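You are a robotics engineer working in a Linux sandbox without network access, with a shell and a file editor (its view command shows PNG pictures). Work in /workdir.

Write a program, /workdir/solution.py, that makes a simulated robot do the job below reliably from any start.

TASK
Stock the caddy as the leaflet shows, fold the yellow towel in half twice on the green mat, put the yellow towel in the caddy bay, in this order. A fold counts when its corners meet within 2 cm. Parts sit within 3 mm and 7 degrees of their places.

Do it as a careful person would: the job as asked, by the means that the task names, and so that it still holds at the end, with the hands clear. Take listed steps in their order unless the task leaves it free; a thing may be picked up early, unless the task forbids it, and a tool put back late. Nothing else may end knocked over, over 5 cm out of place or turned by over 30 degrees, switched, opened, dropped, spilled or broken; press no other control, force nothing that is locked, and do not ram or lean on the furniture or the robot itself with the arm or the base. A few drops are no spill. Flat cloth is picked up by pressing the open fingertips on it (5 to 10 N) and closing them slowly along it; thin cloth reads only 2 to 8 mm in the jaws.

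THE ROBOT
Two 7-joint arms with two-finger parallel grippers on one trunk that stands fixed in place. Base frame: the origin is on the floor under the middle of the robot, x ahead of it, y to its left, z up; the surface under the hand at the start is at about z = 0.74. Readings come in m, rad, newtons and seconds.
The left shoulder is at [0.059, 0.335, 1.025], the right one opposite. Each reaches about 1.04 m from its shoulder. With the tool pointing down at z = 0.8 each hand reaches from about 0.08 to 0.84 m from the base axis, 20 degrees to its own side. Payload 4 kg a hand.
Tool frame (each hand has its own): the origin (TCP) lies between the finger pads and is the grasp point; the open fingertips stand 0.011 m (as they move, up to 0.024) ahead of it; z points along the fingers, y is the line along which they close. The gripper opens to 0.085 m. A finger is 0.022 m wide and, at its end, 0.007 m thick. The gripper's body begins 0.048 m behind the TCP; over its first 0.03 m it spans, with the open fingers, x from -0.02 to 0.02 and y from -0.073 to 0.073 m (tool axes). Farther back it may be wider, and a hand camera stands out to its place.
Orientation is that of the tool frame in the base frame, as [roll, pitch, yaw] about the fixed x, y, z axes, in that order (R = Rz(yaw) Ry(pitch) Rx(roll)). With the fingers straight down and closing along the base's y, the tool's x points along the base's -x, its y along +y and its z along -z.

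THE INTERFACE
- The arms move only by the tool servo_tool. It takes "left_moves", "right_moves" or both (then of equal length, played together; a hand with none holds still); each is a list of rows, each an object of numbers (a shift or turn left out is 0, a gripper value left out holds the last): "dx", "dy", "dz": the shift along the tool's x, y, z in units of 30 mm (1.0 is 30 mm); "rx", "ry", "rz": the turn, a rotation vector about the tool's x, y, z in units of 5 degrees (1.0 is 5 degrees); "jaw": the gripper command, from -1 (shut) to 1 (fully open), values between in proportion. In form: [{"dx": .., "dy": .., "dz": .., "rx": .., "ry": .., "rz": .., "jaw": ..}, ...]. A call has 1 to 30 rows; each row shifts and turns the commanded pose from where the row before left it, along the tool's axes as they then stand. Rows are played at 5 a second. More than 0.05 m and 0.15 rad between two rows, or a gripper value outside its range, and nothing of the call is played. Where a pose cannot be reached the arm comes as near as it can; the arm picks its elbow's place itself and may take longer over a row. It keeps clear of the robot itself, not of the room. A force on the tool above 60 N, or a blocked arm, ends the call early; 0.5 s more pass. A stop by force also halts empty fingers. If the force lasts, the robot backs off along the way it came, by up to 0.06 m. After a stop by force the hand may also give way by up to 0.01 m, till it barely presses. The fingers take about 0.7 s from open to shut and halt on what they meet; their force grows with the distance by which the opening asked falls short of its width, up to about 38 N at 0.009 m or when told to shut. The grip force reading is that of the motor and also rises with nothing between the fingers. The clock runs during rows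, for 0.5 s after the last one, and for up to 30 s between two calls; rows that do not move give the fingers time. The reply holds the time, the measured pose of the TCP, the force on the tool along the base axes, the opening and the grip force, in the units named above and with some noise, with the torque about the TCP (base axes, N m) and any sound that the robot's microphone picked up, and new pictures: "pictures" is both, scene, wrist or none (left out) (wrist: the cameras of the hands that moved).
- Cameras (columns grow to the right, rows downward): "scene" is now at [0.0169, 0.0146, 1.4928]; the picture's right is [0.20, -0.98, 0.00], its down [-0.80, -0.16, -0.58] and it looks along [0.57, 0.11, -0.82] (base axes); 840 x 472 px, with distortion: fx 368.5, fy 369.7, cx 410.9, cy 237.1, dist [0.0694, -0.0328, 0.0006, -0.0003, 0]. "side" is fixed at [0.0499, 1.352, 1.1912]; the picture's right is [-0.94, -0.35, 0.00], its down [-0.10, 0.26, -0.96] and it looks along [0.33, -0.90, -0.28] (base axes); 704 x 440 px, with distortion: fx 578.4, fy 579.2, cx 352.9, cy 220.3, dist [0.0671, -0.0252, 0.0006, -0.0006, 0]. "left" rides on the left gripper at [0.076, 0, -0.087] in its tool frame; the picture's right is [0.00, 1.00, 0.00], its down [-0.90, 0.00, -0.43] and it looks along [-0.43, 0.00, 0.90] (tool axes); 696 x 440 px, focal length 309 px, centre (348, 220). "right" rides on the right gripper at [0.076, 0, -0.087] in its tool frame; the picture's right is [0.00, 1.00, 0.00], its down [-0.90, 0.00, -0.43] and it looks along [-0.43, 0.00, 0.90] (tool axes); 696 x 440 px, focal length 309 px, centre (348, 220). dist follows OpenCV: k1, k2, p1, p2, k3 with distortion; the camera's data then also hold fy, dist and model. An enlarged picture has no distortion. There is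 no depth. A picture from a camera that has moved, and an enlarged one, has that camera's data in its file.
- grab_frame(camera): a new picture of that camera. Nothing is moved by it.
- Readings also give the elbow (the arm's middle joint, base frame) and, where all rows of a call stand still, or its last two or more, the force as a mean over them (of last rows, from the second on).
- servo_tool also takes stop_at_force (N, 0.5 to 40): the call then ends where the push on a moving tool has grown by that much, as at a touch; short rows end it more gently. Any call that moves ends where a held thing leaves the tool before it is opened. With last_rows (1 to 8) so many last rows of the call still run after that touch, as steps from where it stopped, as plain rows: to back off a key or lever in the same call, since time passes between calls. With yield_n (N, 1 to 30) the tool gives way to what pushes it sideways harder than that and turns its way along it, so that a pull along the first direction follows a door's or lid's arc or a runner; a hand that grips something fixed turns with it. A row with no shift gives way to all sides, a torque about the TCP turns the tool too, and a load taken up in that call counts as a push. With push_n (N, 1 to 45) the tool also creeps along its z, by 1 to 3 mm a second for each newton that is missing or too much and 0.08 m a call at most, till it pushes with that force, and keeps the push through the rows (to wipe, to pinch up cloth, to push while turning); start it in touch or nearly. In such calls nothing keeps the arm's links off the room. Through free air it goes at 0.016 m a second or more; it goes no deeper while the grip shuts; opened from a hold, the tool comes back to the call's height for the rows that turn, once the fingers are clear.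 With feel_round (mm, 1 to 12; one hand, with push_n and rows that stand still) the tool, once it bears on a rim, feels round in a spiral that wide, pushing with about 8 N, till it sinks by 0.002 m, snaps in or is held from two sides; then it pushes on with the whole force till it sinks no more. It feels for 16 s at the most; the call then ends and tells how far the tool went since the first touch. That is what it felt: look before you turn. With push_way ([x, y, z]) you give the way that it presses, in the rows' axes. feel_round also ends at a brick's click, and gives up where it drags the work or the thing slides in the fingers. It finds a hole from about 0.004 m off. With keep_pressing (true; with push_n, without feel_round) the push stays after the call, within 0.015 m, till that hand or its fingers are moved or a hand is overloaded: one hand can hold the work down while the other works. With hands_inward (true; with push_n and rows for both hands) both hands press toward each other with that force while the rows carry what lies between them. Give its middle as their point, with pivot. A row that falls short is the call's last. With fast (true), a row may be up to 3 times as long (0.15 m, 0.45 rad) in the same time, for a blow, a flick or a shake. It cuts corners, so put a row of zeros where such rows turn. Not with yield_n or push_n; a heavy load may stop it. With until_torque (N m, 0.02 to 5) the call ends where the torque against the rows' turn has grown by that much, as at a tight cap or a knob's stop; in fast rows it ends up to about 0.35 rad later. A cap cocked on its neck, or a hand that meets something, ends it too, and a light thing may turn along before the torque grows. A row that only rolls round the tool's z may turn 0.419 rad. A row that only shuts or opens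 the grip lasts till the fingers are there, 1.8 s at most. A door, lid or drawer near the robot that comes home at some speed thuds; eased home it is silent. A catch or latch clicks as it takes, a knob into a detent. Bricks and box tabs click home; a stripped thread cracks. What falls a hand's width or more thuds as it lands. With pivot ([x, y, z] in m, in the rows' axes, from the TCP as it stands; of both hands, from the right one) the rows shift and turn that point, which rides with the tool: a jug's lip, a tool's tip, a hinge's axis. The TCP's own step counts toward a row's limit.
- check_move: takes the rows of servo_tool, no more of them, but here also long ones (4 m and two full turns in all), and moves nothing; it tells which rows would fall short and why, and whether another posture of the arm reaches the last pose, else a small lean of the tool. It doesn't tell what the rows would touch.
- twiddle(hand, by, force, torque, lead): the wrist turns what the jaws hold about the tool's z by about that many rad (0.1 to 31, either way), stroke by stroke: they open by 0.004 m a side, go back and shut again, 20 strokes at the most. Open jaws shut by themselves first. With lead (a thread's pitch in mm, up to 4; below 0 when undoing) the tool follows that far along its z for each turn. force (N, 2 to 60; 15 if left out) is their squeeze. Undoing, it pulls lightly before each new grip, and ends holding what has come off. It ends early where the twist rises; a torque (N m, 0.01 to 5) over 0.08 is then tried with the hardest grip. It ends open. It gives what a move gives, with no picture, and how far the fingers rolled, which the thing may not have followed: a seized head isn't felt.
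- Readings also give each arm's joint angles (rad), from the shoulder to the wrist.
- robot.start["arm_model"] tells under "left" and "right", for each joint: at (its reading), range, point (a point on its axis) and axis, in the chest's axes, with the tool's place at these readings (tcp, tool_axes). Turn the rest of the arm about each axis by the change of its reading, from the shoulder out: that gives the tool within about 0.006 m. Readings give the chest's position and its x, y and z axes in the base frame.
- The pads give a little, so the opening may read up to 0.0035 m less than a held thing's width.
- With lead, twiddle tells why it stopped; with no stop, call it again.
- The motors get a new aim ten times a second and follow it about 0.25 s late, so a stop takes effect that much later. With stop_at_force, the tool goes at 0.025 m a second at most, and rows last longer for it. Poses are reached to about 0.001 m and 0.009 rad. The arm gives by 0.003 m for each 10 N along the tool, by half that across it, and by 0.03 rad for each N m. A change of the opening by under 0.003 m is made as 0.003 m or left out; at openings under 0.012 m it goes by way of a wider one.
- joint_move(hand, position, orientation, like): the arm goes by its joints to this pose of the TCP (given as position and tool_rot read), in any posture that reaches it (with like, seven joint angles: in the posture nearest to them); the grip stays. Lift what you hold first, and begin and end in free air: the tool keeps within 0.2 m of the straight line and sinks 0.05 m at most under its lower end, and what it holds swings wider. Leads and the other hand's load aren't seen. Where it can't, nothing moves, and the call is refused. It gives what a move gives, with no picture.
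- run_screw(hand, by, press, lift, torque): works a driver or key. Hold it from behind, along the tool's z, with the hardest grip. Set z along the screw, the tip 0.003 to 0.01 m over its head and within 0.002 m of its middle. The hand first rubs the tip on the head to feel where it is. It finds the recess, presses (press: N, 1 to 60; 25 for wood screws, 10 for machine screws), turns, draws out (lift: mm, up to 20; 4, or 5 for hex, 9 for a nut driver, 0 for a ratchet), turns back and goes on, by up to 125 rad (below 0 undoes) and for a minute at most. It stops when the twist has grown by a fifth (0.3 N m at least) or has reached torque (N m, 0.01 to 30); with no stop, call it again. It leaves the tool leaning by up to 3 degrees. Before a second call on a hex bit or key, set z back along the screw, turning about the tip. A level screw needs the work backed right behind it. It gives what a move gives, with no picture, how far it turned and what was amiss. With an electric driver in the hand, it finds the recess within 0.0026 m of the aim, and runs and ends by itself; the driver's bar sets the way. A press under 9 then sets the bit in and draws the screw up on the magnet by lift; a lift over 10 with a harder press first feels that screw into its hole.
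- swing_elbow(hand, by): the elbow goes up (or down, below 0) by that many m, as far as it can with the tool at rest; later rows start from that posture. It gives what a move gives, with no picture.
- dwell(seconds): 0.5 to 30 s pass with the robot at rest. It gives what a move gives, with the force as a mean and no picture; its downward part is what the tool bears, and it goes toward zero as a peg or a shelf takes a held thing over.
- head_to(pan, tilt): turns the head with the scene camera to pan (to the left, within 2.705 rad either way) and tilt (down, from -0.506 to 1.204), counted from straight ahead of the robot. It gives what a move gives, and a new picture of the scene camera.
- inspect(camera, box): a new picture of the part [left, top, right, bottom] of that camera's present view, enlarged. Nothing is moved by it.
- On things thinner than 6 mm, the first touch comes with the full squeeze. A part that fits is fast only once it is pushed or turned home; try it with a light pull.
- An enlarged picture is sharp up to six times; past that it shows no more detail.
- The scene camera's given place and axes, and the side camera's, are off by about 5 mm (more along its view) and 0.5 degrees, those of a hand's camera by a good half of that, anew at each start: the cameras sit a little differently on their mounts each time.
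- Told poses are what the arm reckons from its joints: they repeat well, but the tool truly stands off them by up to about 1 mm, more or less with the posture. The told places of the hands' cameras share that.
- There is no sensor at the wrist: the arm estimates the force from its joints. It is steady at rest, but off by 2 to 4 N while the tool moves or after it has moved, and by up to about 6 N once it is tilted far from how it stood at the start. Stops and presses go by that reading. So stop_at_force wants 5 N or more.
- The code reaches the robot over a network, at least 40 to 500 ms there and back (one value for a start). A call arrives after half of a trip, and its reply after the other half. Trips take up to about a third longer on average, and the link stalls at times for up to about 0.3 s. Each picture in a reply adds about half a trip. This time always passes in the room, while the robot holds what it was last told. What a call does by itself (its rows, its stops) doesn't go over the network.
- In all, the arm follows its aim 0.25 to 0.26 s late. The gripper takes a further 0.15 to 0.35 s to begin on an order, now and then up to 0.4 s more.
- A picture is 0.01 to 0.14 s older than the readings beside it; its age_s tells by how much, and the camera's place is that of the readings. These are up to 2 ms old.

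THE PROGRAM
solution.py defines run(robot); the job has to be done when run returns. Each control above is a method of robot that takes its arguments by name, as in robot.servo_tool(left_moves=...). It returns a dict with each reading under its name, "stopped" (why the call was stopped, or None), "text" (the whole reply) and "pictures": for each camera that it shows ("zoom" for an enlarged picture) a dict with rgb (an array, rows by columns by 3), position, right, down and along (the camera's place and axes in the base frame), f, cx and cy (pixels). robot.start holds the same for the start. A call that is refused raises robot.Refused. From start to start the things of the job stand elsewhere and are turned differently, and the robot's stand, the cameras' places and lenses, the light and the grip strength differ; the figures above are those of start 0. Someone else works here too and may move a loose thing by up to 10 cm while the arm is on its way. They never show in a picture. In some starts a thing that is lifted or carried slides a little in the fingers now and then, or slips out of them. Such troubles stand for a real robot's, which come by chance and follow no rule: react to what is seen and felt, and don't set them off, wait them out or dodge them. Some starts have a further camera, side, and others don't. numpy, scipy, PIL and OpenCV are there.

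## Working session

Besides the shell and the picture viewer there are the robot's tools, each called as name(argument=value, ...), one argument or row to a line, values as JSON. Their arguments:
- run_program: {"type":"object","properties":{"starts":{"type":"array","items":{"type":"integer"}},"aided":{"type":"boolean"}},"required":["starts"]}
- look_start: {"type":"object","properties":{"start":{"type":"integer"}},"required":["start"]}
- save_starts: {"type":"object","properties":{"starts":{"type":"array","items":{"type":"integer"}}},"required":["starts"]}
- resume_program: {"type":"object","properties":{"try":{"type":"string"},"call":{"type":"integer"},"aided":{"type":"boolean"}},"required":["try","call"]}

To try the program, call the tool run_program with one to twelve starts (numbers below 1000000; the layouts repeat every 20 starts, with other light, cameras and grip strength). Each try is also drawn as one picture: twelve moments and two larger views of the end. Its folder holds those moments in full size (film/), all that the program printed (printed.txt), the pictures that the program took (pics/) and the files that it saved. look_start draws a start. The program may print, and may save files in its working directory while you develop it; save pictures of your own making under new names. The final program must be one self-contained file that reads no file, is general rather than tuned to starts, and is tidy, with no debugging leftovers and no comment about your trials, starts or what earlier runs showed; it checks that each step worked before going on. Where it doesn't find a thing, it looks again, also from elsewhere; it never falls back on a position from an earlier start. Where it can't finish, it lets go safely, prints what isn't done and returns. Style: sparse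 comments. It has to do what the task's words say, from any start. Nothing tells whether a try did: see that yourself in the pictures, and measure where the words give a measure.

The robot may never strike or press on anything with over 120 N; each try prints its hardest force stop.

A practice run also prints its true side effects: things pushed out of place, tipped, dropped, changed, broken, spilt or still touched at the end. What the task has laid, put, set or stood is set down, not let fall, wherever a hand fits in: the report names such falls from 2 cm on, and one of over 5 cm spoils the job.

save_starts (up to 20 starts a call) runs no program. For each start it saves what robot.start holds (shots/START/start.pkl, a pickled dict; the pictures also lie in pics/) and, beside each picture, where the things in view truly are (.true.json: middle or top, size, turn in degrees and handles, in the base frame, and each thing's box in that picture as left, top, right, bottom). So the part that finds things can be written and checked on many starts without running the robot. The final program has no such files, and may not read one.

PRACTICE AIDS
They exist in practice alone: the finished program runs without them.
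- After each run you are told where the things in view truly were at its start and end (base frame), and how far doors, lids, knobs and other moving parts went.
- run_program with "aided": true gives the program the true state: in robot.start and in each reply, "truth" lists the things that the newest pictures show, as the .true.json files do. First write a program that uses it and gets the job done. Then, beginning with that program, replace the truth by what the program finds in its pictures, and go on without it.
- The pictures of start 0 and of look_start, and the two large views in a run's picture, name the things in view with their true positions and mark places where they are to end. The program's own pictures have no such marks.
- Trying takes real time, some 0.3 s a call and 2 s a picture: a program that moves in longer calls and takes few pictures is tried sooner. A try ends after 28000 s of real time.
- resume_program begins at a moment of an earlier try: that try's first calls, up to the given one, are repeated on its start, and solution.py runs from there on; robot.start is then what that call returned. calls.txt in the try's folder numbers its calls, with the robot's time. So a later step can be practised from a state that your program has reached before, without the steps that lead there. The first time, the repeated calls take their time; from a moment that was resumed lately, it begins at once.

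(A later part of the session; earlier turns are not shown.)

```bash
cd /workdir && cat src/base.py exp/dbg.py exp/r2.py exp/s4.py mk2.sh mk4.sh
```

```text
import copy
import functools
import itertools

import cv2
import numpy as np
from scipy import ndimage
from scipy.optimize import least_squares
from scipy.spatial.transform import Rotation as Rot

HANDS = ("left", "right")
DOWN = np.diag([-1.0, 1.0, -1.0])
MAX_OPEN = 0.085
UP = np.array([0.0, 0.0, 1.0])
SHOULDER = {"left": np.array([0.059, 0.335, 1.025]), "right": np.array([0.059, -0.335, 1.025])}
ROLL_SIGN = {"left": -1, "right": 1}
UPPER_ARM, FOREARM, WRIST_TO_TCP = 0.421, 0.314, 0.31


def unit(v):
    v = np.asarray(v, float)
    return v / (np.linalg.norm(v) + 1e-12)


def norm(v):
    return float(np.linalg.norm(v))


def wrap(a):
    return (a + np.pi) % (2 * np.pi) - np.pi


def heading(a):
    return np.array([np.cos(a), np.sin(a)])


def bearing(v):
    return float(np.arctan2(v[1], v[0]))


def at(xy, z):
    return np.array([xy[0], xy[1], z], float)


def turn(axis, angle):
    return Rot.from_rotvec(unit(axis) * angle).as_matrix()


def down(yaw, lean=(0.0, 0.0)):
    """Fingers down, leaning toward the level vector lean by its length; at yaw 0 the camera is on the robot's side."""
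    return Rot.from_rotvec([lean[1], -lean[0], 0.0]).as_matrix() @ turn(UP, yaw) @ DOWN


def yaw_lean(R):
    lean = unit(R[:2, 2]) * np.arccos(np.clip(-R[2, 2], -1, 1))
    upright = Rot.from_rotvec([lean[1], -lean[0], 0.0]).as_matrix().T @ R
    return float(np.arctan2(-upright[0, 1], upright[1, 1])), lean


def outward(hand, p):
    return bearing(np.asarray(p)[:2] - SHOULDER[hand][:2])


def elbow_and_wrist(hand, p, R):
    wrist = p - WRIST_TO_TCP * R[:, 2]
    v = wrist - SHOULDER[hand]
    d = norm(v)
    slope = np.arcsin(v[2] / d) + np.arccos(np.clip((d * d + UPPER_ARM ** 2 - FOREARM ** 2) / (2 * d * UPPER_ARM), -1, 1))
    return SHOULDER[hand] + UPPER_ARM * at(unit(v[:2]) * np.cos(slope), np.sin(slope)), wrist


def in_reach(hand, p, R, margin=0.03):
    elbow, wrist = elbow_and_wrist(hand, p, R)
    return 0.27 < norm(wrist - SHOULDER[hand]) < UPPER_ARM + FOREARM - margin and unit(wrist - elbow) @ R[:, 2] > np.cos(1.9)


def arm_balls(hand, p, R):
    elbow, wrist = elbow_and_wrist(hand, p, R)
    return np.c_[np.r_[np.linspace(SHOULDER[hand], elbow, 6), np.linspace(elbow, wrist, 5)], np.linspace(0.1, 0.06, 11)]


def reaching(hand, p, yaw, lean=(0.0, 0.0)):
    """This orientation, leaning outward or inward by as much as it takes to reach p."""
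    for extra in sorted(np.arange(-1.2, 1.2, 0.04), key=abs):
        R = down(yaw, np.asarray(lean) + extra * heading(outward(hand, p)))
        if in_reach(hand, np.asarray(p, float), R):
            return R
    return down(yaw, lean)


def tip(w):
    """How far the fingertips stand ahead of the TCP at this opening."""
    return 0.011 + 0.055 * (np.sqrt(1 - ((w / 2 - 0.005) / 0.057) ** 2) - 0.753)


def hand_balls(p, R, w):
    """Fingers, gripper, cameras and wrist as rows of centre and radius; the fingers come first."""
    balls = [(0, s * (w / 2 + 0.004), z, 0.012) for z in (0.005, -0.012) for s in (-1, 1)]
    for s in (-1, 1):
        balls += [(0, s * (w / 2 + 0.008), -0.03, 0.017), (0, s * (w / 4 + 0.034), -0.06, 0.02), (0.055, s * 0.028, -0.152, 0.025)]
    balls += [(0, 0, -0.09, 0.04), (0, 0, -0.13, 0.042), (0, 0, -0.18, 0.042), (0, 0, -0.24, 0.055), (0, 0, -0.31, 0.07)]
    balls = np.array(balls + [(0.076, 0, -0.1, 0.02)])
    return np.c_[p + balls[:, :3] @ R.T, balls[:, 3]]


def gap_to_posts(balls, posts):
    """The least distance to upright cylinders given as rows of x, y, radius, top."""
    if not len(posts):
        return 1.0
    posts = np.asarray(posts, float)
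    aside = np.linalg.norm(balls[:, None, :2] - posts[:, :2], axis=-1) - posts[:, 2]
    above = balls[:, None, 2] - posts[:, 3]
    return float((np.hypot(np.maximum(aside, 0), np.maximum(above, 0)) - balls[:, None, 3]).min())


def gap_between(a, b):
    return float((np.linalg.norm(a[:, None, :3] - b[:, :3], axis=-1) - a[:, None, 3] - b[:, 3]).min())


def roll(hand, p, yaw):
    """The last joint's turn from its natural place; its stops lie near half a turn either way."""
    return wrap(yaw - outward(hand, p) - np.pi)


def unwound(hand, p, R):
    """A pose as position, yaw and lean, with the yaw counted so that the last joint never has to pass its stop."""
    yaw, lean = yaw_lean(R)
    return np.r_[p, outward(hand, p) + (yaw - outward(hand, p)) % (2 * np.pi), lean]


def eye_pose(hand, target, yaw, distance, ahead=0.03):
    """A pose within reach from which the hand's camera has the target in view."""
    for lean in sorted(np.arange(-0.8, 1.2, 0.04), key=abs):
        R = down(yaw, lean * heading(outward(hand, target)))
        p = target - R @ [ahead, 0, distance]
        if in_reach(hand, p, R):
            break
    return p, R


class View:
    """A picture with its camera."""

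    def __init__(self, pic):
        self.rgb = np.ascontiguousarray(pic["rgb"])
        self.pos = np.array(pic["position"], float)
        u, _, vt = np.linalg.svd(np.array([pic["right"], pic["down"], pic["along"]], float).T)
        self.R = u @ vt
        self.K = np.array([[pic["f"], 0, pic["cx"]], [0, pic.get("fy", pic["f"]), pic["cy"]], [0, 0, 1]], float)
        self.dist = np.array(pic.get("dist", np.zeros(5)), float)

    def corrected(self, error):
        view = copy.copy(self)
        view.pos, view.R = self.pos + self.R @ error[:3], self.R @ Rot.from_rotvec(error[3:]).as_matrix()
        return view

    def project(self, points):
        c = (np.asarray(points, float) - self.pos) @ self.R
        z = np.maximum(c[..., 2], 1e-3)
        x, y = c[..., 0] / z, c[..., 1] / z
        if self.dist.any():
            k1, k2, p1, p2, k3 = self.dist
            r2 = x * x + y * y
            q = np.minimum(r2, 2.5)
            s = 1 + q * (k1 + q * (k2 + q * k3))
            x, y = x * s + 2 * p1 * x * y + p2 * (r2 + 2 * x * x), y * s + p1 * (r2 + 2 * y * y) + 2 * p2 * x * y
        return np.stack([self.K[0, 0] * x + self.K[0, 2], self.K[1, 1] * y + self.K[1, 2]], -1)

    def rays(self, pixels):
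        px = np.asarray(pixels, float)
        n = cv2.undistortPoints(px.reshape(-1, 1, 2), self.K, self.dist).reshape(-1, 2)
        d = np.c_[n, np.ones(len(n))] @ self.R.T
        return (d / np.linalg.norm(d, axis=1, keepdims=True)).reshape(px.shape[:-1] + (3,))

    def on_level(self, pixels, z):
        d = self.rays(pixels)
        return self.pos + d * ((z - self.pos[2]) / d[..., 2:3])

    def sample(self, points, image=None):
        px = self.project(points).astype(np.float32)
        return cv2.remap(self.rgb if image is None else image, px[..., 0], px[..., 1], cv2.INTER_LINEAR)


class Body:
    """The robot with its last readings."""

    def __init__(self, robot):
        self.robot = robot
        self.state = {}
        self.note(robot.start)
        self.jaw = {h: 2 * min(self.width(h), MAX_OPEN) / MAX_OPEN - 1 for h in HANDS}

    def note(self, reply):
        self.state.update(reply)
        return reply

    def pos(self, hand):
        return np.array(self.state[hand + "_position"], float)

    def rot(self, hand):
        return Rot.from_euler("xyz", self.state[hand + "_tool_rot"]).as_matrix()

    def width(self, hand):
        return self.state[hand + "_gripper_width"]

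    def force(self, hand):
        return np.array(self.state[hand + "_force"], float)

    def joints(self, hand):
        return np.array(self.state[hand + "_joint angles"], float)

    def leaning(self, hand, p):
        """The pose at p with the hand turned as it is, as far as that is in reach."""
        return p, reaching(hand, p, *yaw_lean(self.rot(hand)))

    def rows(self, paths, speed=0.2, spin=0.7):
        """Rows through each hand's waypoints (position, orientation, opening); None keeps a value."""
        now = {}
        for h in paths:
            yaw, lean = yaw_lean(self.rot(h))
            by_joint = np.pi + ROLL_SIGN[h] * self.joints(h)[6] + outward(h, self.pos(h))
            now[h] = np.r_[self.pos(h), by_joint + wrap(yaw - by_joint), lean, self.jaw[h]]
        out = {h: [] for h in paths}
        for points in zip(*paths.values()):
            goal, n = {}, 1.0
            for h, point in zip(paths, points):
                p, R, w = (tuple(point) + (None, None))[:3]
                g = goal[h] = now[h].copy()
                if p is not None:
                    g[:3] = p
                if R is not None:
                    g[:6] = unwound(h, g[:3], R)
                if w is not None:
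                    g[6] = np.clip(2 * w / MAX_OPEN - 1, -1, 1)
                d = g - now[h]
                n = max(n, 5 * norm(d[:3]) / speed, 5 * (abs(d[3]) + norm(d[4:6])) / spin)
            for h in paths:
                line = np.linspace(now[h], goal[h], int(np.ceil(n - 1e-6)) + 1)
                for a, b in zip(line, line[1:]):
                    Ra, Rb = down(a[3], a[4:6]), down(b[3], b[4:6])
                    step = np.r_[Ra.T @ (b - a)[:3] / 0.03, Rot.from_matrix(Ra.T @ Rb).as_rotvec(degrees=True) / 5, b[6]]
                    out[h].append(dict(zip(("dx", "dy", "dz", "rx", "ry", "rz", "jaw"), map(float, step))))
            now = goal
        return out

    def play(self, rows, pictures=None, **options):
        n = len(next(iter(rows.values())))
        for i in range(0, n, 30):
            call = {h + "_moves": r[i:i + 30] for h, r in rows.items()}
            if pictures and i + 30 >= n:
                call["pictures"] = pictures
            reply = self.note(self.robot.servo_tool(**call, **options))
            for h, r in rows.items():
                self.jaw[h] = r[i:i + 30][-1]["jaw"]
            if reply["stopped"]:
                break
        return reply

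    def go(self, paths, speed=0.2, spin=0.7, **options):
        return self.play(self.rows(paths, speed, spin), **options)

    def move(self, hand, p=None, R=None, w=None, **options):
        return self.go({hand: [(p, R, w)]}, **options)


def log(*a):
    import re
    with open("log.txt", "a") as f:
        print(re.sub(r"np.float64\(([^)]*)\)", r"\1", " ".join(map(str, a))).split("; the commanded")[0], file=f)


def thing(b, name):
    for t in b.state.get("truth", []):
        if t["name"] == name:
            return t


def towel(b):
    return thing(b, "yellow towel")


def mm(v):
    return np.round(np.asarray(v, float) * 1000).astype(int).tolist()


def show(b, tag="", hands=HANDS):
    s = b.state
    log(tag, "t", s["clock"], (s.get("stopped") or "")[:70])
    for h in hands:
        y, l = yaw_lean(b.rot(h))
        log("   ", h, mm(s[h + "_position"]), "yaw %.0f lean %.0f" % (np.degrees(y), np.degrees(norm(l))), "F", s[h + "_force"], "w", s[h + "_gripper_width"], "g", s[h + "_grasp_force"])
    t = towel(b)
    if t:
        log("    towel", mm(t["own_corners"]), t["lies_open"], t["top_z"])


def snap(b, name, reply, cam):
    cv2.imwrite(name + ".jpg", reply["pictures"][cam]["rgb"][:, :, ::-1])


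STARTS = {0: [0.508, 0.193, 1.005], 1: [0.45, 0.095, 1.029], 2: [0.453, 0.084, 1.061], 3: [0.452, 0.084, 1.046], 4: [0.527, 0.132, 0.983], 5: [0.376, 0.025, 1.019], 6: [0.446, 0.108, 1.071], 7: [0.416, 0.197, 1.076], 8: [0.447, 0.108, 1.051], 9: [0.376, 0.011, 0.992], 10: [0.437, 0.143, 1.067], 11: [0.449, 0.097, 1.047], 12: [0.454, 0.074, 1.091], 13: [0.52, 0.159, 1.017], 14: [0.455, 0.068, 1.055], 15: [0.451, 0.093, 1.083], 16: [0.514, 0.176, 1.03], 17: [0.505, 0.2, 1.036], 18: [0.375, 0.033, 1.035], 19: [0.449, 0.097, 1.035]}


def which(robot):
    return min(STARTS, key=lambda k: norm(np.subtract(STARTS[k], robot.start["left_position"])))


def drawing(name, v, c, marks=()):
    im = v.sample(c.plan.points)[:, :, ::-1].copy()
    for p in marks:
        cv2.circle(im, tuple(map(int, c.plan.cell(p))), 5, (255, 0, 0), 2)
    im = im[::-1, ::-1].copy()
    n = c.plan.n - 1
    for i, q in c.tips():
        p = (n - c.plan.cell(c.rim[i])).astype(int)
        cv2.circle(im, tuple(map(int, p)), 3, (0, 0, 255), 1)
        cv2.putText(im, '%d' % (q * 100), (int(p[0]) + 4, int(p[1])), 0, 0.45, (255, 255, 255), 1)
    im = im[50:-50, 50:-50].copy()
    cv2.putText(im, '%.2f' % (c.area / .09), (320, 16), 0, 0.6, (255, 255, 255), 2)
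    cv2.imwrite(name + ".jpg", im)


_note = Body.note


def note(self, reply):
    for line in reply.get("text", "").split("\n"):
        if not line.startswith(("clock", "left_", "right_", "chest", "head", "left joints", "right joints", "taken")) and "times; it has" not in line and "stops so far" not in line and line:
            log("      >", reply.get("clock"), line[:260])
    return _note(self, reply)


Body.note = note


def report(b):
    ts = b.state.get("truth", [])
    c = thing(b, "tractor caddy")
    if c:
        pose = np.r_[c["centre"][:2], np.radians(c["yaw"] + 90)]
        for t in ts:
            if "foot_top_z" in t and t is not c:
                d = local(pose, np.array(t["centre"][:2])) - HOLES[:, :2]
                i = np.argmin(np.linalg.norm(d, axis=1))
                log("TRUE", t["name"][:12], i, mm(d[i]), t["foot_top_z"][0], t["tilt"], t["yaw"] if "spark" in t["name"] else "")


ROUNDS = 40


def nearest_corner(b, p):
    t = towel(b)
    if not t:
        return None
    d = np.array(t["own_corners"])[:, :len(p)] - p
    i = int(np.argmin(np.linalg.norm(d, axis=1)))
    return i, mm(d[i])


def hanging(b):
    b.note(b.robot.grab_frame(camera="scene"))
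    t = towel(b)
    if t:
        log("   hanging", mm(np.array(t["own_corners"]) - [0, 0, MAT]))


def aims(b, grips):
    t = towel(b)
    if t:
        c = np.array(t["own_corners"])[:, :2]
        log("   aims", {h: [(mm((p - g.xy - g.w / 2 * g.closing) @ g.closing), mm((p - g.xy) @ left_of(g.closing))) for p in c] for h, g in grips.items()}, [(round(g.yaw, 2), g.side) for g in grips.values()])


def gaps(b, tag, way, side, fresh=False):
    if fresh:
        b.note(b.robot.grab_frame(camera="scene"))
    t = towel(b)
    if not t:
        return log("   gaps", tag, "no truth")
    c = np.array(t["own_corners"])
    d = np.linalg.norm(c[:, None] - c, axis=-1)
    q = np.c_[c[:, :2] @ way, c[:, :2] @ side, c[:, 2] - MAT]
    if d.max() < 0.1:
        o = np.argsort(q[:, 2])
        log("   gaps", tag, "max", mm(d.max()), [(int(i), mm(q[i] - q[o[0]] * [1, 1, 0])) for i in o])
    else:
        pairs = min((((0, 1), (2, 3)), ((0, 3), (1, 2))), key=lambda p: d[p[0]] + d[p[1]])
        pairs = [sorted(p, key=lambda i: q[i, 2]) for p in sorted(pairs, key=lambda p: -q[p[0], 1])]
        log("   gaps", tag, [((int(i), int(j)), mm(q[j] - q[i])) for i, j in pairs])


def zoom(b, h, name, box=(98, 60, 598, 380)):
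    r = b.note(b.robot.inspect(camera=h, box=list(box)))
    cv2.imwrite(name + ".jpg", r["pictures"]["zoom"]["rgb"][:, :, ::-1])


def corner_zoom(b, cloth, name=None, way=(1, 1)):
    import pickle
    px = b.view.project(at(cloth.farthest(unit(way)) - 0.025 * np.array(way), MAT + 0.005))
    x, y = int(np.clip(px[0], 60, 630)), int(np.clip(px[1], 40, 400))
    r = b.note(b.robot.inspect(camera="left", box=[x - 58, y - 37, x + 58, y + 37]))
    v = View(r["pictures"]["zoom"]).corrected(b.mount["left"])
    name = name or "cz%02d" % b.round
    pickle.dump((r["pictures"]["zoom"], b.mount["left"], towel(b) and towel(b)["own_corners"]), open(name + ".pkl", "wb"))
    cv2.imwrite(name + ".jpg", v.rgb[:, :, ::-1])


def true_gap(b, folds):
    c = np.array(towel(b)["own_corners"])[:, :2]
    d = np.linalg.norm(c[:, None] - c, axis=-1)
    return d.max() if folds == 2 else min(max(d[0, 1], d[2, 3]), max(d[0, 3], d[1, 2]))


def state(b, tag, cloth=None):
    """Per true corner: where it is, how far it is drawn in from the outline's ideal corner, and its height."""
    cloth = cloth or b.survey_towel()
    t = towel(b)
    quad, (short, stray) = cloth.quad(), cloth.flaws()
    out = []
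    for k in np.argsort([wrap(bearing(q - cloth.centre)) for q in quad]):
        q = quad[k]
        name = "nf"[int(q[0] > cloth.centre[0])] + "rl"[int(q[1] > cloth.centre[1])]
        if t:
            c = np.array(t["own_corners"])
            i = np.argmin(np.linalg.norm(c[:, :2] - q, axis=1))
            out.append("%s%d r%d z%d s%d" % (name, i, mm(norm(c[i, :2] - q)), mm(c[i, 2] - MAT), mm(min(short[k], 1))))
    log("  *", tag, "%.2f" % (cloth.area / AREA), mm(cloth.box()), "stray", mm(stray), " | ".join(out))
    return cloth


def corner_pics(b, tag, cloth):
    ims = []
    for q in sorted(cloth.quad(), key=lambda q: wrap(bearing(q - cloth.centre))):
        px = b.view.project(at(q + 0.02 * unit(cloth.centre - q), MAT))
        x, y = int(np.clip(px[0], 60, 630)), int(np.clip(px[1], 40, 400))
        ims.append(cv2.resize(b.robot.inspect(camera="left", box=[x - 58, y - 37, x + 58, y + 37])["pictures"]["zoom"]["rgb"][:, :, ::-1], (420, 268), interpolation=cv2.INTER_AREA))
    cv2.imwrite(tag + ".jpg", np.hstack(ims))


LIMIT = 520


def progress(b, cloth):
    short, stray = cloth.flaws()
    t = towel(b) or {"lies_open": None, "own_corners": [0]}
    log("===", b.round, b.state["clock"], "folds", b.folds, "area %.2f" % (cloth.area / AREA), "box", mm(cloth.box()), "short", mm(np.minimum(short, 1)), "stray", mm(stray), t["lies_open"], mm(t["own_corners"]))
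    drawing("it%02d" % b.round, b.view, cloth)
    if cloth.area > 0.9 * AREA:
        state(b, "", cloth)
    if b.folds:
        gaps(b, "now", Y, X)
    return b.round and b.state["clock"] > LIMIT + 80 * b.folds


def layer_picture(b, view, whole, top):
    a = view.sample(whole.plan.points)[:, :, ::-1].copy()
    for c, colour in ((whole, (0, 0, 255)), (top, (255, 0, 0))):
        if c and c.found:
            for p in c.rim:
                cv2.circle(a, tuple(map(int, whole.plan.cell(p))), 1, colour, -1)
    b.shots = getattr(b, "shots", 0) + 1
    cv2.imwrite("ly%02d_%02d.jpg" % (b.round, b.shots), a[::-1, ::-1])


def run(robot):
    b = Folder(robot)
    view = View(robot.start["pictures"]["scene"])
    b.find_caddy()
    guess = b.caddy
    for h in HANDS:
        b.calibrate(h)
    b.mat = find_mat(view)[0] + (b.caddy - guess)[:2]
    log("cal", [b.mount[h].round(5).tolist() for h in HANDS], b.caddy.round(4).tolist(), b.mat.round(4).tolist())
    b.stocked = list(range(8))
    try:
        b.fold()
    except Unfinished as e:
        log("UNFINISHED", e)
    gaps(b, "end", X, Y, True)


def run(robot):
    b = resumed(robot)
    global LIMIT
    LIMIT = robot.start["clock"] + 10
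    b.fold()
cd /workdir; ./mk.sh src/base.py src/see.py src/caddy.py src/parts.py src/cloth.py src/shop.py src/towel.py exp/dbg.py "$@"
#!/bin/sh
# mk4.sh exp.py "dict"
{ echo; echo; echo "POINTS = $(cat exp/points.json)"; echo "V = dict($2)"; cat exp/res2.py "$1"; } > tmp/_x.py && ./mk2.sh tmp/_x.py
```

```bash
cd /workdir && sed -n 280,400p src/towel.py
```

```text
        for i in [i for i in like if like[i] > 0.2]:
            after, before = cloth.legs(i)
            pairs += [(i, after), (before, i)]
        options = []
        for i, j in pairs:
            d, stray, q = norm(cloth.rim[i] - cloth.rim[j]), cloth.stray(i, j), [like.get(k, 0.0) for k in (i, j)]
            stale = sum(norm(cloth.rim[k] - xy) < 0.07 for k in (i, j) for xy in self.let_go_at)
            if d > 0.11 and (j - i) % len(cloth.rim) < len(cloth.rim) / 2:
                score = 0.12 * sum(np.sqrt(q)) + 0.5 * min(d, 0.62 - d) - (2 - 1.5 * np.sqrt(min(q))) * stray - 0.06 * stale
                score -= 3 * max(0, 0.285 - d) * (cloth.area > 0.62 * AREA)
                options.append((score + self.dice.normal(0, 0.002 * min(self.flips, 12)), i, j, cloth.area > 0.7 * AREA and 0.275 < d < 0.335 and stray < 0.015))

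        def layered(k):
            return cloth.area < 0.6 * AREA and like.get(k, 0) > 0.2 and min(norm(cloth.rim[e] - cloth.rim[k]) for e in cloth.legs(k)) > 0.12

        best = (0.09, None, None, False)
        for score, i, j, clean in sorted(options)[::-1]:
            if score > best[0]:
                cost, grips, way = self.pair_grips(cloth, i, j, layered)
                best = max(best, (score - cost, grips, way, clean), key=lambda b: b[0])
        log("   best %.3f" % best[0], best[2:])
        return best[1:]

    def lay_out(self, bar, way=X, length=None, drop=0.305):
        """Lays whatever hangs from the hands down along way."""
        x = self.mat[0]
        start, end = (max(x - 0.25, 0.28), min(x + 0.14, 0.77)) if way[0] > 0 else (min(x + 0.21, 0.83), x - 0.135)
        self.laid, self.ironed = way, []
        bar.go((bar.middle, 0.36), length=length, strict=False)
        bar.lay(np.array([end, self.mat[1] - 0.01]), way, drop, abs(end - start) - drop + 0.02, 0.006, np.pi / 2, 0.11, False)
        self.let_go({h: way for h in HANDS}, 0.016, 0.03)

    def spread(self, cloth, grips, way, taut, peel):
        self.pinch_tips(grips, peel)
        bar = Bar(self)
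        extent = np.abs((cloth.rim - grips["left"].tip) @ left_of(unit(grips["left"].tip - grips["right"].tip))).max()
        bar.go((bar.middle, 0.16), (bar.middle, 0.36), length=bar.length - 0.004, speed=0.15)
        if not taut:
            bar.go((np.array([max(self.mat[0] - 0.19, 0.3), self.mat[1]]), 0.37), angle=np.pi / 2, speed=0.15)
            bar.go((bar.middle, 0.37), length=0.44, stop_at_force=5)
            log("   taut", mm(bar.length))
        self.lay_out(bar, way, bar.length - 0.006 * (not taut), np.clip(extent - 0.02, 0.278, 0.305) if cloth.area > 0.85 * AREA else 0.305)

    def iron(self, hand, grip):
        """One fingertip holds the cloth while the other strokes outward over the rim, which turns over whatever is folded in there."""
        pose = lambda w, height: grip.heeled(w, height, -0.0006)
        self.make_room(hand)
        if not self.fly(hand, *pose(0.012, 0.05), 0.012):
            raise Lost
        self.move(hand, *pose(0.012, 0.004), speed=0.08)
        self.go({hand: [(*pose(w, 0.004), w) for w in np.r_[[0.012] * 3, np.linspace(0.012, grip.w, 9)]] + [(None,)] * 2}, push_n=6)
        log("   ironed", hand, round(1000 * (self.pos(hand)[2] - tip(grip.w) - MAT), 1), round(self.force(hand)[2], 1), grip.side)
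        above = self.pos(hand) + 0.05 * UP
        if self.move(hand, above, speed=0.1)["stopped"]:
            self.move(hand, above, speed=0.1)

    def smooth(self, cloth):
        """Irons out the corners where the outline stays short of them; False if there is nothing left to try."""
        posts, done = self.posts(), []
        for lack, xy, out in cloth.lacks(self.laid):
            xy = cloth.lane(xy, out) if (0.009 if (xy - cloth.centre) @ self.laid > 0 else 0.016) < lack < 0.045 else None
            tried = [before for p, before in self.ironed if xy is not None and norm(p - xy) < 0.06]
            if xy is None or tried and lack > tried[-1] - 0.004 or len(tried) > 1:
                continue
            ways = [(way.cost + 0.1 * (h == "right"), h, way) for h in HANDS for way in Grip(xy + 0.026 * out, -out, 0.082).ways(h, posts) if abs(way.side) < 0.5]
            log("   lane", mm(lack), mm(xy - cloth.centre), out.round(1), len(ways), len(tried))
            if ways and (xy + 0.026 * out)[0] > self.mat[0] - MAT_HALF[0]:
                _, hand, way = min(ways, key=lambda w: w[0])
                self.iron(hand, way)
                done.append((xy, lack))
        self.ironed += done
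        return bool(done)

    def flatten(self, cloth, folded):
        """One step toward a flat towel; a folded one is opened by the top layer at its open edge, which faces left."""
        self.flips += 1
        if folded:
            (_, grips, way), taut = self.pair_grips(cloth, *(np.argmax(cloth.rim @ (s, 1)) for s in (1, -1)), lambda k: True), False
        else:
            grips, way, taut = self.choose_pair(cloth) if self.let_go_at else (None, None, False)
        if grips:
            drawing("it%02d" % self.round, self.view, cloth, [g.tip for g in grips.values()])
            self.spread(cloth, grips, way, taut, folded)
        else:
            self.shake_out(cloth, folded or self.round and self.dice.random() < 0.4)

    def recover(self):
        """Puts down whatever the hands still hold and lifts them clear."""
        if any(map(self.holds_cloth, HANDS)):
            held = [h for h in HANDS if self.jaw[h] < -0.99]
            if len(held) == 2:
                return self.lay_out(Bar(self))
        self.rise([h for h in HANDS if self.pos(h)[2] < 0.95] or HANDS)


def left_first(quad):
    """The corners in the order far left, near left, near right, far right."""
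    return max((np.roll(quad, k, 0) for k in range(4)), key=lambda q: unit(q[0] + q[1] - q[2] - q[3])[1])


def bare(whole, top, xy, way, lanes, percentile):
    """By how much the top layer stays short of the outline this way."""
    return max(0.0, np.percentile([whole.reach(xy, way, [lane]) - top.reach(xy, way, [lane]) for lane in lanes], percentile))


class Folder(Spreader):
    """Folds the flat towel by lifting it along the fold line and laying the hanging halves down on each other."""

    def line_grips(self, quad, swing_to, inset, leans=(0.0, 0.0)):
        """Top grips at both ends of the line that halves the quad from side to side, closing across that line."""
        a, b, c, d = left_first(quad)
        ends = (a + b) / 2, (c + d) / 2
        swing, closing = wrap(swing_to - bearing(ends[0] - ends[1])), -left_of(unit(ends[0] - ends[1]))
        ways = []
        for h, xy, lean in zip(HANDS, ends, leans):
            inward = unit(quad.mean(0) - xy)
            ways.append(Grip(xy + inset * inward - 0.022 * closing, closing, 0.044).ways(h, self.posts(), swing, 0.0, 10.0 if h == "left" else 1.0, lean * inward))
        grips, _ = best_pair(*ways)
        if not grips:
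            raise Lost
        return grips
```

```bash
cd /workdir && cat src/see.py src/cloth.py; diff towel_v073.py.bak src/towel.py
```

```text
class Plan:
    """A level grid of points round a centre; rows run along x and columns along y."""

    def __init__(self, centre, half, step, z):
        self.n = 2 * int(half / step) + 1
        self.step, self.z = step, z
        self.origin = np.asarray(centre[:2], float) - step * (self.n // 2)
        i, j = np.mgrid[:self.n, :self.n]
        self.points = np.dstack([self.origin[0] + step * i, self.origin[1] + step * j, np.full(i.shape, z)])

    def xy(self, cols_rows):
        return self.origin + self.step * np.asarray(cols_rows, float)[..., ::-1]

    def cell(self, xy):
        return ((np.asarray(xy, float)[..., :2] - self.origin) / self.step)[..., ::-1]

    def fill(self, polygon):
        mask = np.zeros((self.n, self.n), np.uint8)
        cv2.fillPoly(mask, [np.round(16 * self.cell(polygon)).astype(np.int32)], 1, shift=4)
        return mask > 0


def disc(r):
    return cv2.getStructuringElement(cv2.MORPH_ELLIPSE, (2 * r + 1, 2 * r + 1))


def opened(mask, r):
    return cv2.morphologyEx(mask.astype(np.uint8), cv2.MORPH_OPEN, disc(r)) > 0


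def closed(mask, r):
    return cv2.morphologyEx(mask.astype(np.uint8), cv2.MORPH_CLOSE, disc(r)) > 0


def grown(mask, r):
    return (cv2.dilate if r > 0 else cv2.erode)(mask.astype(np.uint8), disc(abs(r))) > 0


def largest(mask):
    labels, n = ndimage.label(mask)
    return labels == 1 + np.argmax(np.bincount(labels.ravel())[1:]) if n else mask


def outline(mask):
    contours = cv2.findContours(mask.astype(np.uint8), cv2.RETR_EXTERNAL, cv2.CHAIN_APPROX_NONE)[0]
    return max(contours, key=len)[:, 0].astype(float)


def chroma(rgb, blur=1.0):
    """Log ratios red over green and green over blue, and the brightness."""
    f = cv2.GaussianBlur(rgb.astype(np.float32), (0, 0), blur) + 4
    return np.log(f[..., 0] / f[..., 1]), np.log(f[..., 1] / f[..., 2]), f.mean(-1)


MAT_HALF = np.array([0.22, 0.21])
SIDES = np.array([0.298, 0.326])
AREA = 0.295 * 0.32


def left_of(v):
    return np.array([-v[1], v[0]])


def find_mat(view):
    """The middle of the green mat, and how well it matches."""
    plan = Plan((0.55, 0.2), 0.55, 0.004, MAT)
    rg, _, light = chroma(view.sample(plan.points), 0.6)
    green = np.clip((0.1 - rg) / 0.08, 0, 1) * (light > 15)
    offset = np.abs(Plan((0, 0), 0.26, plan.step, 0).points[..., :2]) - MAT_HALF
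    inner, outer = ((offset.max(-1) // 0.03 == k).astype(np.float32) for k in (-1, 0))
    score = cv2.filter2D(green, -1, inner / inner.sum() - outer / outer.sum(), borderType=cv2.BORDER_CONSTANT)
    return plan.points.reshape(-1, 3)[score.argmax(), :2], float(score.max())


def mat_colour(view, mat, like=None):
    """The mat's colour in this picture; like is its colour in a picture that showed all of it."""
    rg, gb, light = chroma(view.sample(Plan(mat, 0.19, 0.004, MAT).points), 0.5)
    seen = np.stack([rg, gb], -1)[light > 15]
    green = seen[seen[:, 0] < np.percentile(seen[:, 0], 10) + 0.06] if like is None else seen[(np.abs(seen - like) < (0.13, 0.25)).all(1)]
    return np.median(green, 0) if like is None or len(green) > 100 else like


def yellow(view, plan, mat, green):
    rg, gb, _ = chroma(view.sample(plan.points))
    rg, gb = rg - green[0], gb - green[1]
    on_mat = (np.abs(plan.points[..., :2] - mat) < MAT_HALF - 0.015).all(-1)
    mask = (gb > 0.42) & (rg > 0.12) & (rg < 0.65) | on_mat & (rg > 0.18) & (gb > 0.15)
    return ndimage.binary_fill_holes(largest(closed(opened(mask, 2), 2)))


def seams(rgb):
    """How strongly a thin line or a sharp step shows at each pixel."""
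    light = np.log(rgb[..., :2].astype(np.float32).mean(-1) + 8)
    grid, best = np.mgrid[-14:15, -14:15].T, 0
    for angle in np.arange(16) * np.pi / 16:
        u, v = grid @ heading(angle) / 7, grid @ left_of(heading(angle)) / 1.4
        bell = np.exp(-(u * u + v * v) / 2)
        line, step = (cv2.filter2D(light, -1, k / np.abs(k).sum()) for k in (bell * (v * v - np.average(v * v, weights=bell)), bell * v))
        best = np.maximum(best, np.hypot(1.3 * line, 0.7 * step))
    return best


def top_layer(view, cloth):
    """The largest part of the cloth that no edge of a layer crosses."""
    strength = view.sample(cloth.plan.points, seams(view.rgb))
    strength /= np.median(strength[cloth.depth > min(0.004, cloth.depth.max() / 2)])
    labels, _ = ndimage.label(strength > 2)
    free = cloth.mask & ~np.isin(labels, labels[strength > 3.5])
    return Cloth(grown(largest(grown(free, -10)), 15), cloth.plan)


class Cloth:
    """The outline of a mask on a level plan, anticlockwise in steps of 2 mm."""

    def __init__(self, mask, plan):
        self.mask, self.plan = mask, plan
        self.area = self.mask.sum() * plan.step ** 2
        self.found = self.area > 0.0006
        if not self.found:
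            return
        self.depth = ndimage.distance_transform_edt(self.mask) * plan.step
        rim = ndimage.gaussian_filter1d(plan.xy(outline(self.mask)), 1.5, axis=0, mode="wrap")
        if np.sum(rim[:, 0] * np.roll(rim[:, 1], -1) - rim[:, 1] * np.roll(rim[:, 0], -1)) < 0:
            rim = rim[::-1]
        run = np.r_[0, np.cumsum(np.linalg.norm(np.diff(rim, axis=0), axis=1))]
        self.rim = np.c_[tuple(np.interp(np.arange(0, run[-1], 0.002), run, c) for c in rim.T)]
        self.centre = plan.points[self.mask][:, :2].mean(0)

    def inside(self, xy):
        c = self.plan.cell(xy)
        return ndimage.map_coordinates(self.depth, [c[..., 1], c[..., 0]], order=1)

    def bend(self, k):
        """The left turn of the outline at each point, between chords of k points."""
        a, b = self.rim - np.roll(self.rim, k, 0), np.roll(self.rim, -k, 0) - self.rim
        return np.arctan2(a[:, 0] * b[:, 1] - a[:, 1] * b[:, 0], (a * b).sum(1))

    def tips(self):
        """Points that stick out: index on the outline, and how much each is like a free corner."""
        near, mid, far = self.bend(6), self.bend(14), self.bend(30)
        both = near + mid
        peaks = np.flatnonzero((both == ndimage.maximum_filter1d(both, 21, mode="wrap")) & (both > 0.7))
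        odd = ((near - 1.4) ** 2 + (mid - 1.5) ** 2 + (far - 1.55) ** 2) / 0.35 ** 2
        return [(i, float(np.exp(-odd[i] / 2))) for i in peaks]

    def inward(self, i):
        n = len(self.rim)
        return left_of(unit(self.rim[(i + 14) % n] - self.rim[i - 14]))

    def stray(self, i, j):
        """How far the outline from i on to j strays from a straight line."""
        part = np.roll(self.rim, -i, 0)[:(j - i) % len(self.rim) + 1]
        return float(np.abs((part - part[0]) @ left_of(unit(part[-1] - part[0]))).max())

    def farthest(self, way, near=None, reach=1.0):
        """The point of the outline that lies farthest this way, within reach of near; None if there is none."""
        rim = self.rim[np.linalg.norm(self.rim - (self.centre if near is None else near), axis=1) < reach] if self.found else []
        return rim[np.argmax(rim @ way)] if len(rim) else None

    def edge_before(self, xy, inward):
        """Where a fingertip that slides inward through xy first meets the cloth."""
        along, aside = (self.rim - xy) @ inward, (self.rim - xy) @ left_of(inward)
        lane = (np.abs(aside) < 0.011) & (along > -0.04) & (along < 0.02)
        return xy + inward * (along[lane].min() if lane.any() else -0.008)

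    def foothold(self, corner, closing, w):
        """The point nearest to the corner at which both fingertips rest on cloth."""
        grid = corner + np.mgrid[-0.07:0.07:0.002, -0.07:0.07:0.002].reshape(2, -1).T
        tips = np.array([s * (w / 2 + 0.003) * closing + t * left_of(closing) for s in (-1, 1) for t in (-0.007, 0.007)])
        lack = np.maximum(0.003 - self.inside(grid[:, None] + tips), 0).sum(1)
        return grid[np.argmin(np.linalg.norm(grid - corner, axis=1) + 12 * lack)]

    def legs(self, i):
        """Where the straight stretches of the outline on both sides of point i end."""
        n = len(self.rim)
        reach = [max(k for k in range(5, min(155, n // 2), 5) if k == 5 or self.stray(*(i, (i + s * k) % n)[::s]) < 0.007) for s in (1, -1)]
        return (i + reach[0]) % n, (i - reach[1]) % n

    def quad(self):
        """The corners, anticlockwise, of the four straight lines along the middle parts of the outline's sides."""
        angle = np.radians(cv2.minAreaRect(self.rim.astype(np.float32))[2])
        ends = [np.argmax(self.rim @ heading(angle + np.pi / 4 + k * np.pi / 2)) for k in range(4)]
        lines = []
        for i, j in zip(np.roll(ends, 1), ends):
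            n = max((j - i) % len(self.rim), 5)
            vx, vy, x, y = cv2.fitLine(np.roll(self.rim, -i, 0)[n // 8:n - n // 8].astype(np.float32), cv2.DIST_L1, 0, 1e-4, 1e-4).ravel()
            lines.append(np.cross((x, y, 1), (x + vx, y + vy, 1)))
        corners = np.cross(lines, np.roll(lines, -1, 0))
        return corners[:, :2] / (corners[:, 2:] + 1e-12)

    def flaws(self):
        """How far the outline stays short of each of these corners, and how far it strays from the lines at most."""
        quad = self.quad()
        stray = max(abs(cv2.pointPolygonTest(quad.astype(np.float32), tuple(map(float, p)), True)) for p in self.rim)
        return np.linalg.norm(self.rim - quad[:, None], axis=-1).min(1), stray

    def reach(self, xy, way, lanes):
        """How far the cloth reaches this way from xy, as the median over lanes given by their shifts from xy."""
        found = []
        for shift in lanes:
            d = self.rim - xy - shift
            found += [(d @ way)[np.abs(d @ left_of(way)) < 0.002].max(initial=-1)]
        return float(np.median(found))

    def box(self):
        """The sides of the smallest rectangle round it, short one first."""
        return np.sort(cv2.minAreaRect(self.rim.astype(np.float32))[1])

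    def frame(self, way):
        """The corners of the flat towel's rectangle that fits the outline best; where it could slide, it overhangs toward way."""
        base, half, best = np.radians(cv2.minAreaRect(self.rim.astype(np.float32))[2]), SIDES / 2 + 0.001, (-np.inf,)
        for angle in base + np.radians(np.add.outer((0, 90), np.arange(-10, 10.1, 0.5)).ravel()):
            axes = np.array([heading(angle), left_of(heading(angle))])
            q = self.rim @ axes.T
            low, high = np.percentile(q, (5, 95), axis=0)
            for share in itertools.product((0, 0.5, 1), repeat=2):
                middle = low + half + np.array(share) * (high - low - 2 * half)
                off = (np.abs(q - middle) - half).max(1)
                score = np.mean(np.exp(-(off / 0.004) ** 2) - 30 * np.maximum(off - 0.003, 0)) + 0.1 * np.tanh((middle @ axes - self.centre) @ way / 0.008)
                if score > best[0]:
                    best = score, (middle + half * [(1, 1), (-1, 1), (-1, -1), (1, -1)]) @ axes
        return best[1]

    def lacks(self, way):
        """For each corner of that rectangle: how far the outline stays short of it, where, and in which direction."""
        nearest = [(corner, self.rim[np.linalg.norm(self.rim - corner, axis=1).argmin()]) for corner in self.frame(way)]
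        return [(norm(corner - xy) * (self.inside(corner[None])[0] < 0.001), xy, unit(corner - xy)) for corner, xy in nearest]

    def lane(self, xy, out):
        """Where a stroke that runs out near xy crosses the outline, moved aside until it starts well within the cloth."""
        for shift in sorted(np.arange(-0.03, 0.031, 0.002), key=abs):
            start = xy + shift * left_of(out) - 0.04 * out
            if self.inside(start - np.outer((0, 0.02), out)).min() > 0.016:
                return start + out * self.reach(start, out, np.outer(np.linspace(-0.004, 0.004, 3), left_of(out)))
37c37
<     def ways(self, hand, posts, swing=0.0, cost=0.0, side_cost=1.0):
---
>     def ways(self, hand, posts, swing=0.0, cost=0.0, side_cost=1.0, lean=(0.0, 0.0)):
46c46
<                 way.yaw, way.side, way.cost = yaw, side, cost + side_cost * abs(side) + 0.02 * abs(r) + max(0, abs(r) - 2.4)
---
>                 way.yaw, way.side, way.cost = yaw, side + heading(yaw) @ lean, cost + side_cost * abs(side) + 0.02 * abs(r) + max(0, abs(r) - 2.4)
194c194
<         if self.go({h: [(p + 0.03 * UP, R), (p + 0.007 * UP,)] for h, (p, R) in poses.items()}, speed=0.1)["stopped"]:
---
>         if self.go({h: [(p - 0.007 * R[:, 2] + 0.023 * UP, R), (p - 0.007 * R[:, 2],)] for h, (p, R) in poses.items()}, speed=0.1)["stopped"]:
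388c388
<     def line_grips(self, quad, swing_to, insets):
---
>     def line_grips(self, quad, swing_to, inset, leans=(0.0, 0.0)):
393,394c393,396
<         ways = [Grip(xy + inset * unit(quad.mean(0) - xy) - 0.022 * closing, closing, 0.044).ways(h, self.posts(), swing, side_cost=10.0 if h == "left" else 1.0)
<                 for h, xy, inset in zip(HANDS, ends, insets)]
---
>         ways = []
>         for h, xy, lean in zip(HANDS, ends, leans):
>             inward = unit(quad.mean(0) - xy)
>             ways.append(Grip(xy + inset * inward - 0.022 * closing, closing, 0.044).ways(h, self.posts(), swing, 0.0, 10.0 if h == "left" else 1.0, lean * inward))
426c428
<         grips = self.line_grips(cloth.quad(), SKEW, (0.021, 0.021))
---
>         grips = self.line_grips(cloth.quad(), SKEW, 0.021)
501c503
<         """The left hand gathers the bare strip of the lower layer, which lifts the upper one with it, and then takes that ridge farther in."""
---
>         """The leaning left fingertips bear on the bare strip of the lower layer, whose ridge takes the upper one with it."""
503,504d504
<         p, inward = self.pos("left"), at(-0.025 * left_of(grips["left"].closing), 0)
<         self.go({"left": [(p + 0.005 * UP,), (p + 0.03 * UP, None, 0.034), (p + inward + 0.03 * UP,)]}, speed=0.08)
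506d505
<         self.move("left", p + inward + 0.004 * UP, speed=0.06)
524c523
<         grips = self.line_grips(cloth.quad(), 0.0, (0.02, 0.011))
---
>         grips = self.line_grips(cloth.quad(), 0.0, 0.01, (0.4, 0.0))
526c525
<         self.centre_grip("left", grips["left"], np.clip(self.strip - 0.003, 0.005, 0.009) - 0.011)
---
>         self.centre_grip("left", grips["left"], np.clip(self.strip / 2 + 0.006, 0.009, 0.013))
```

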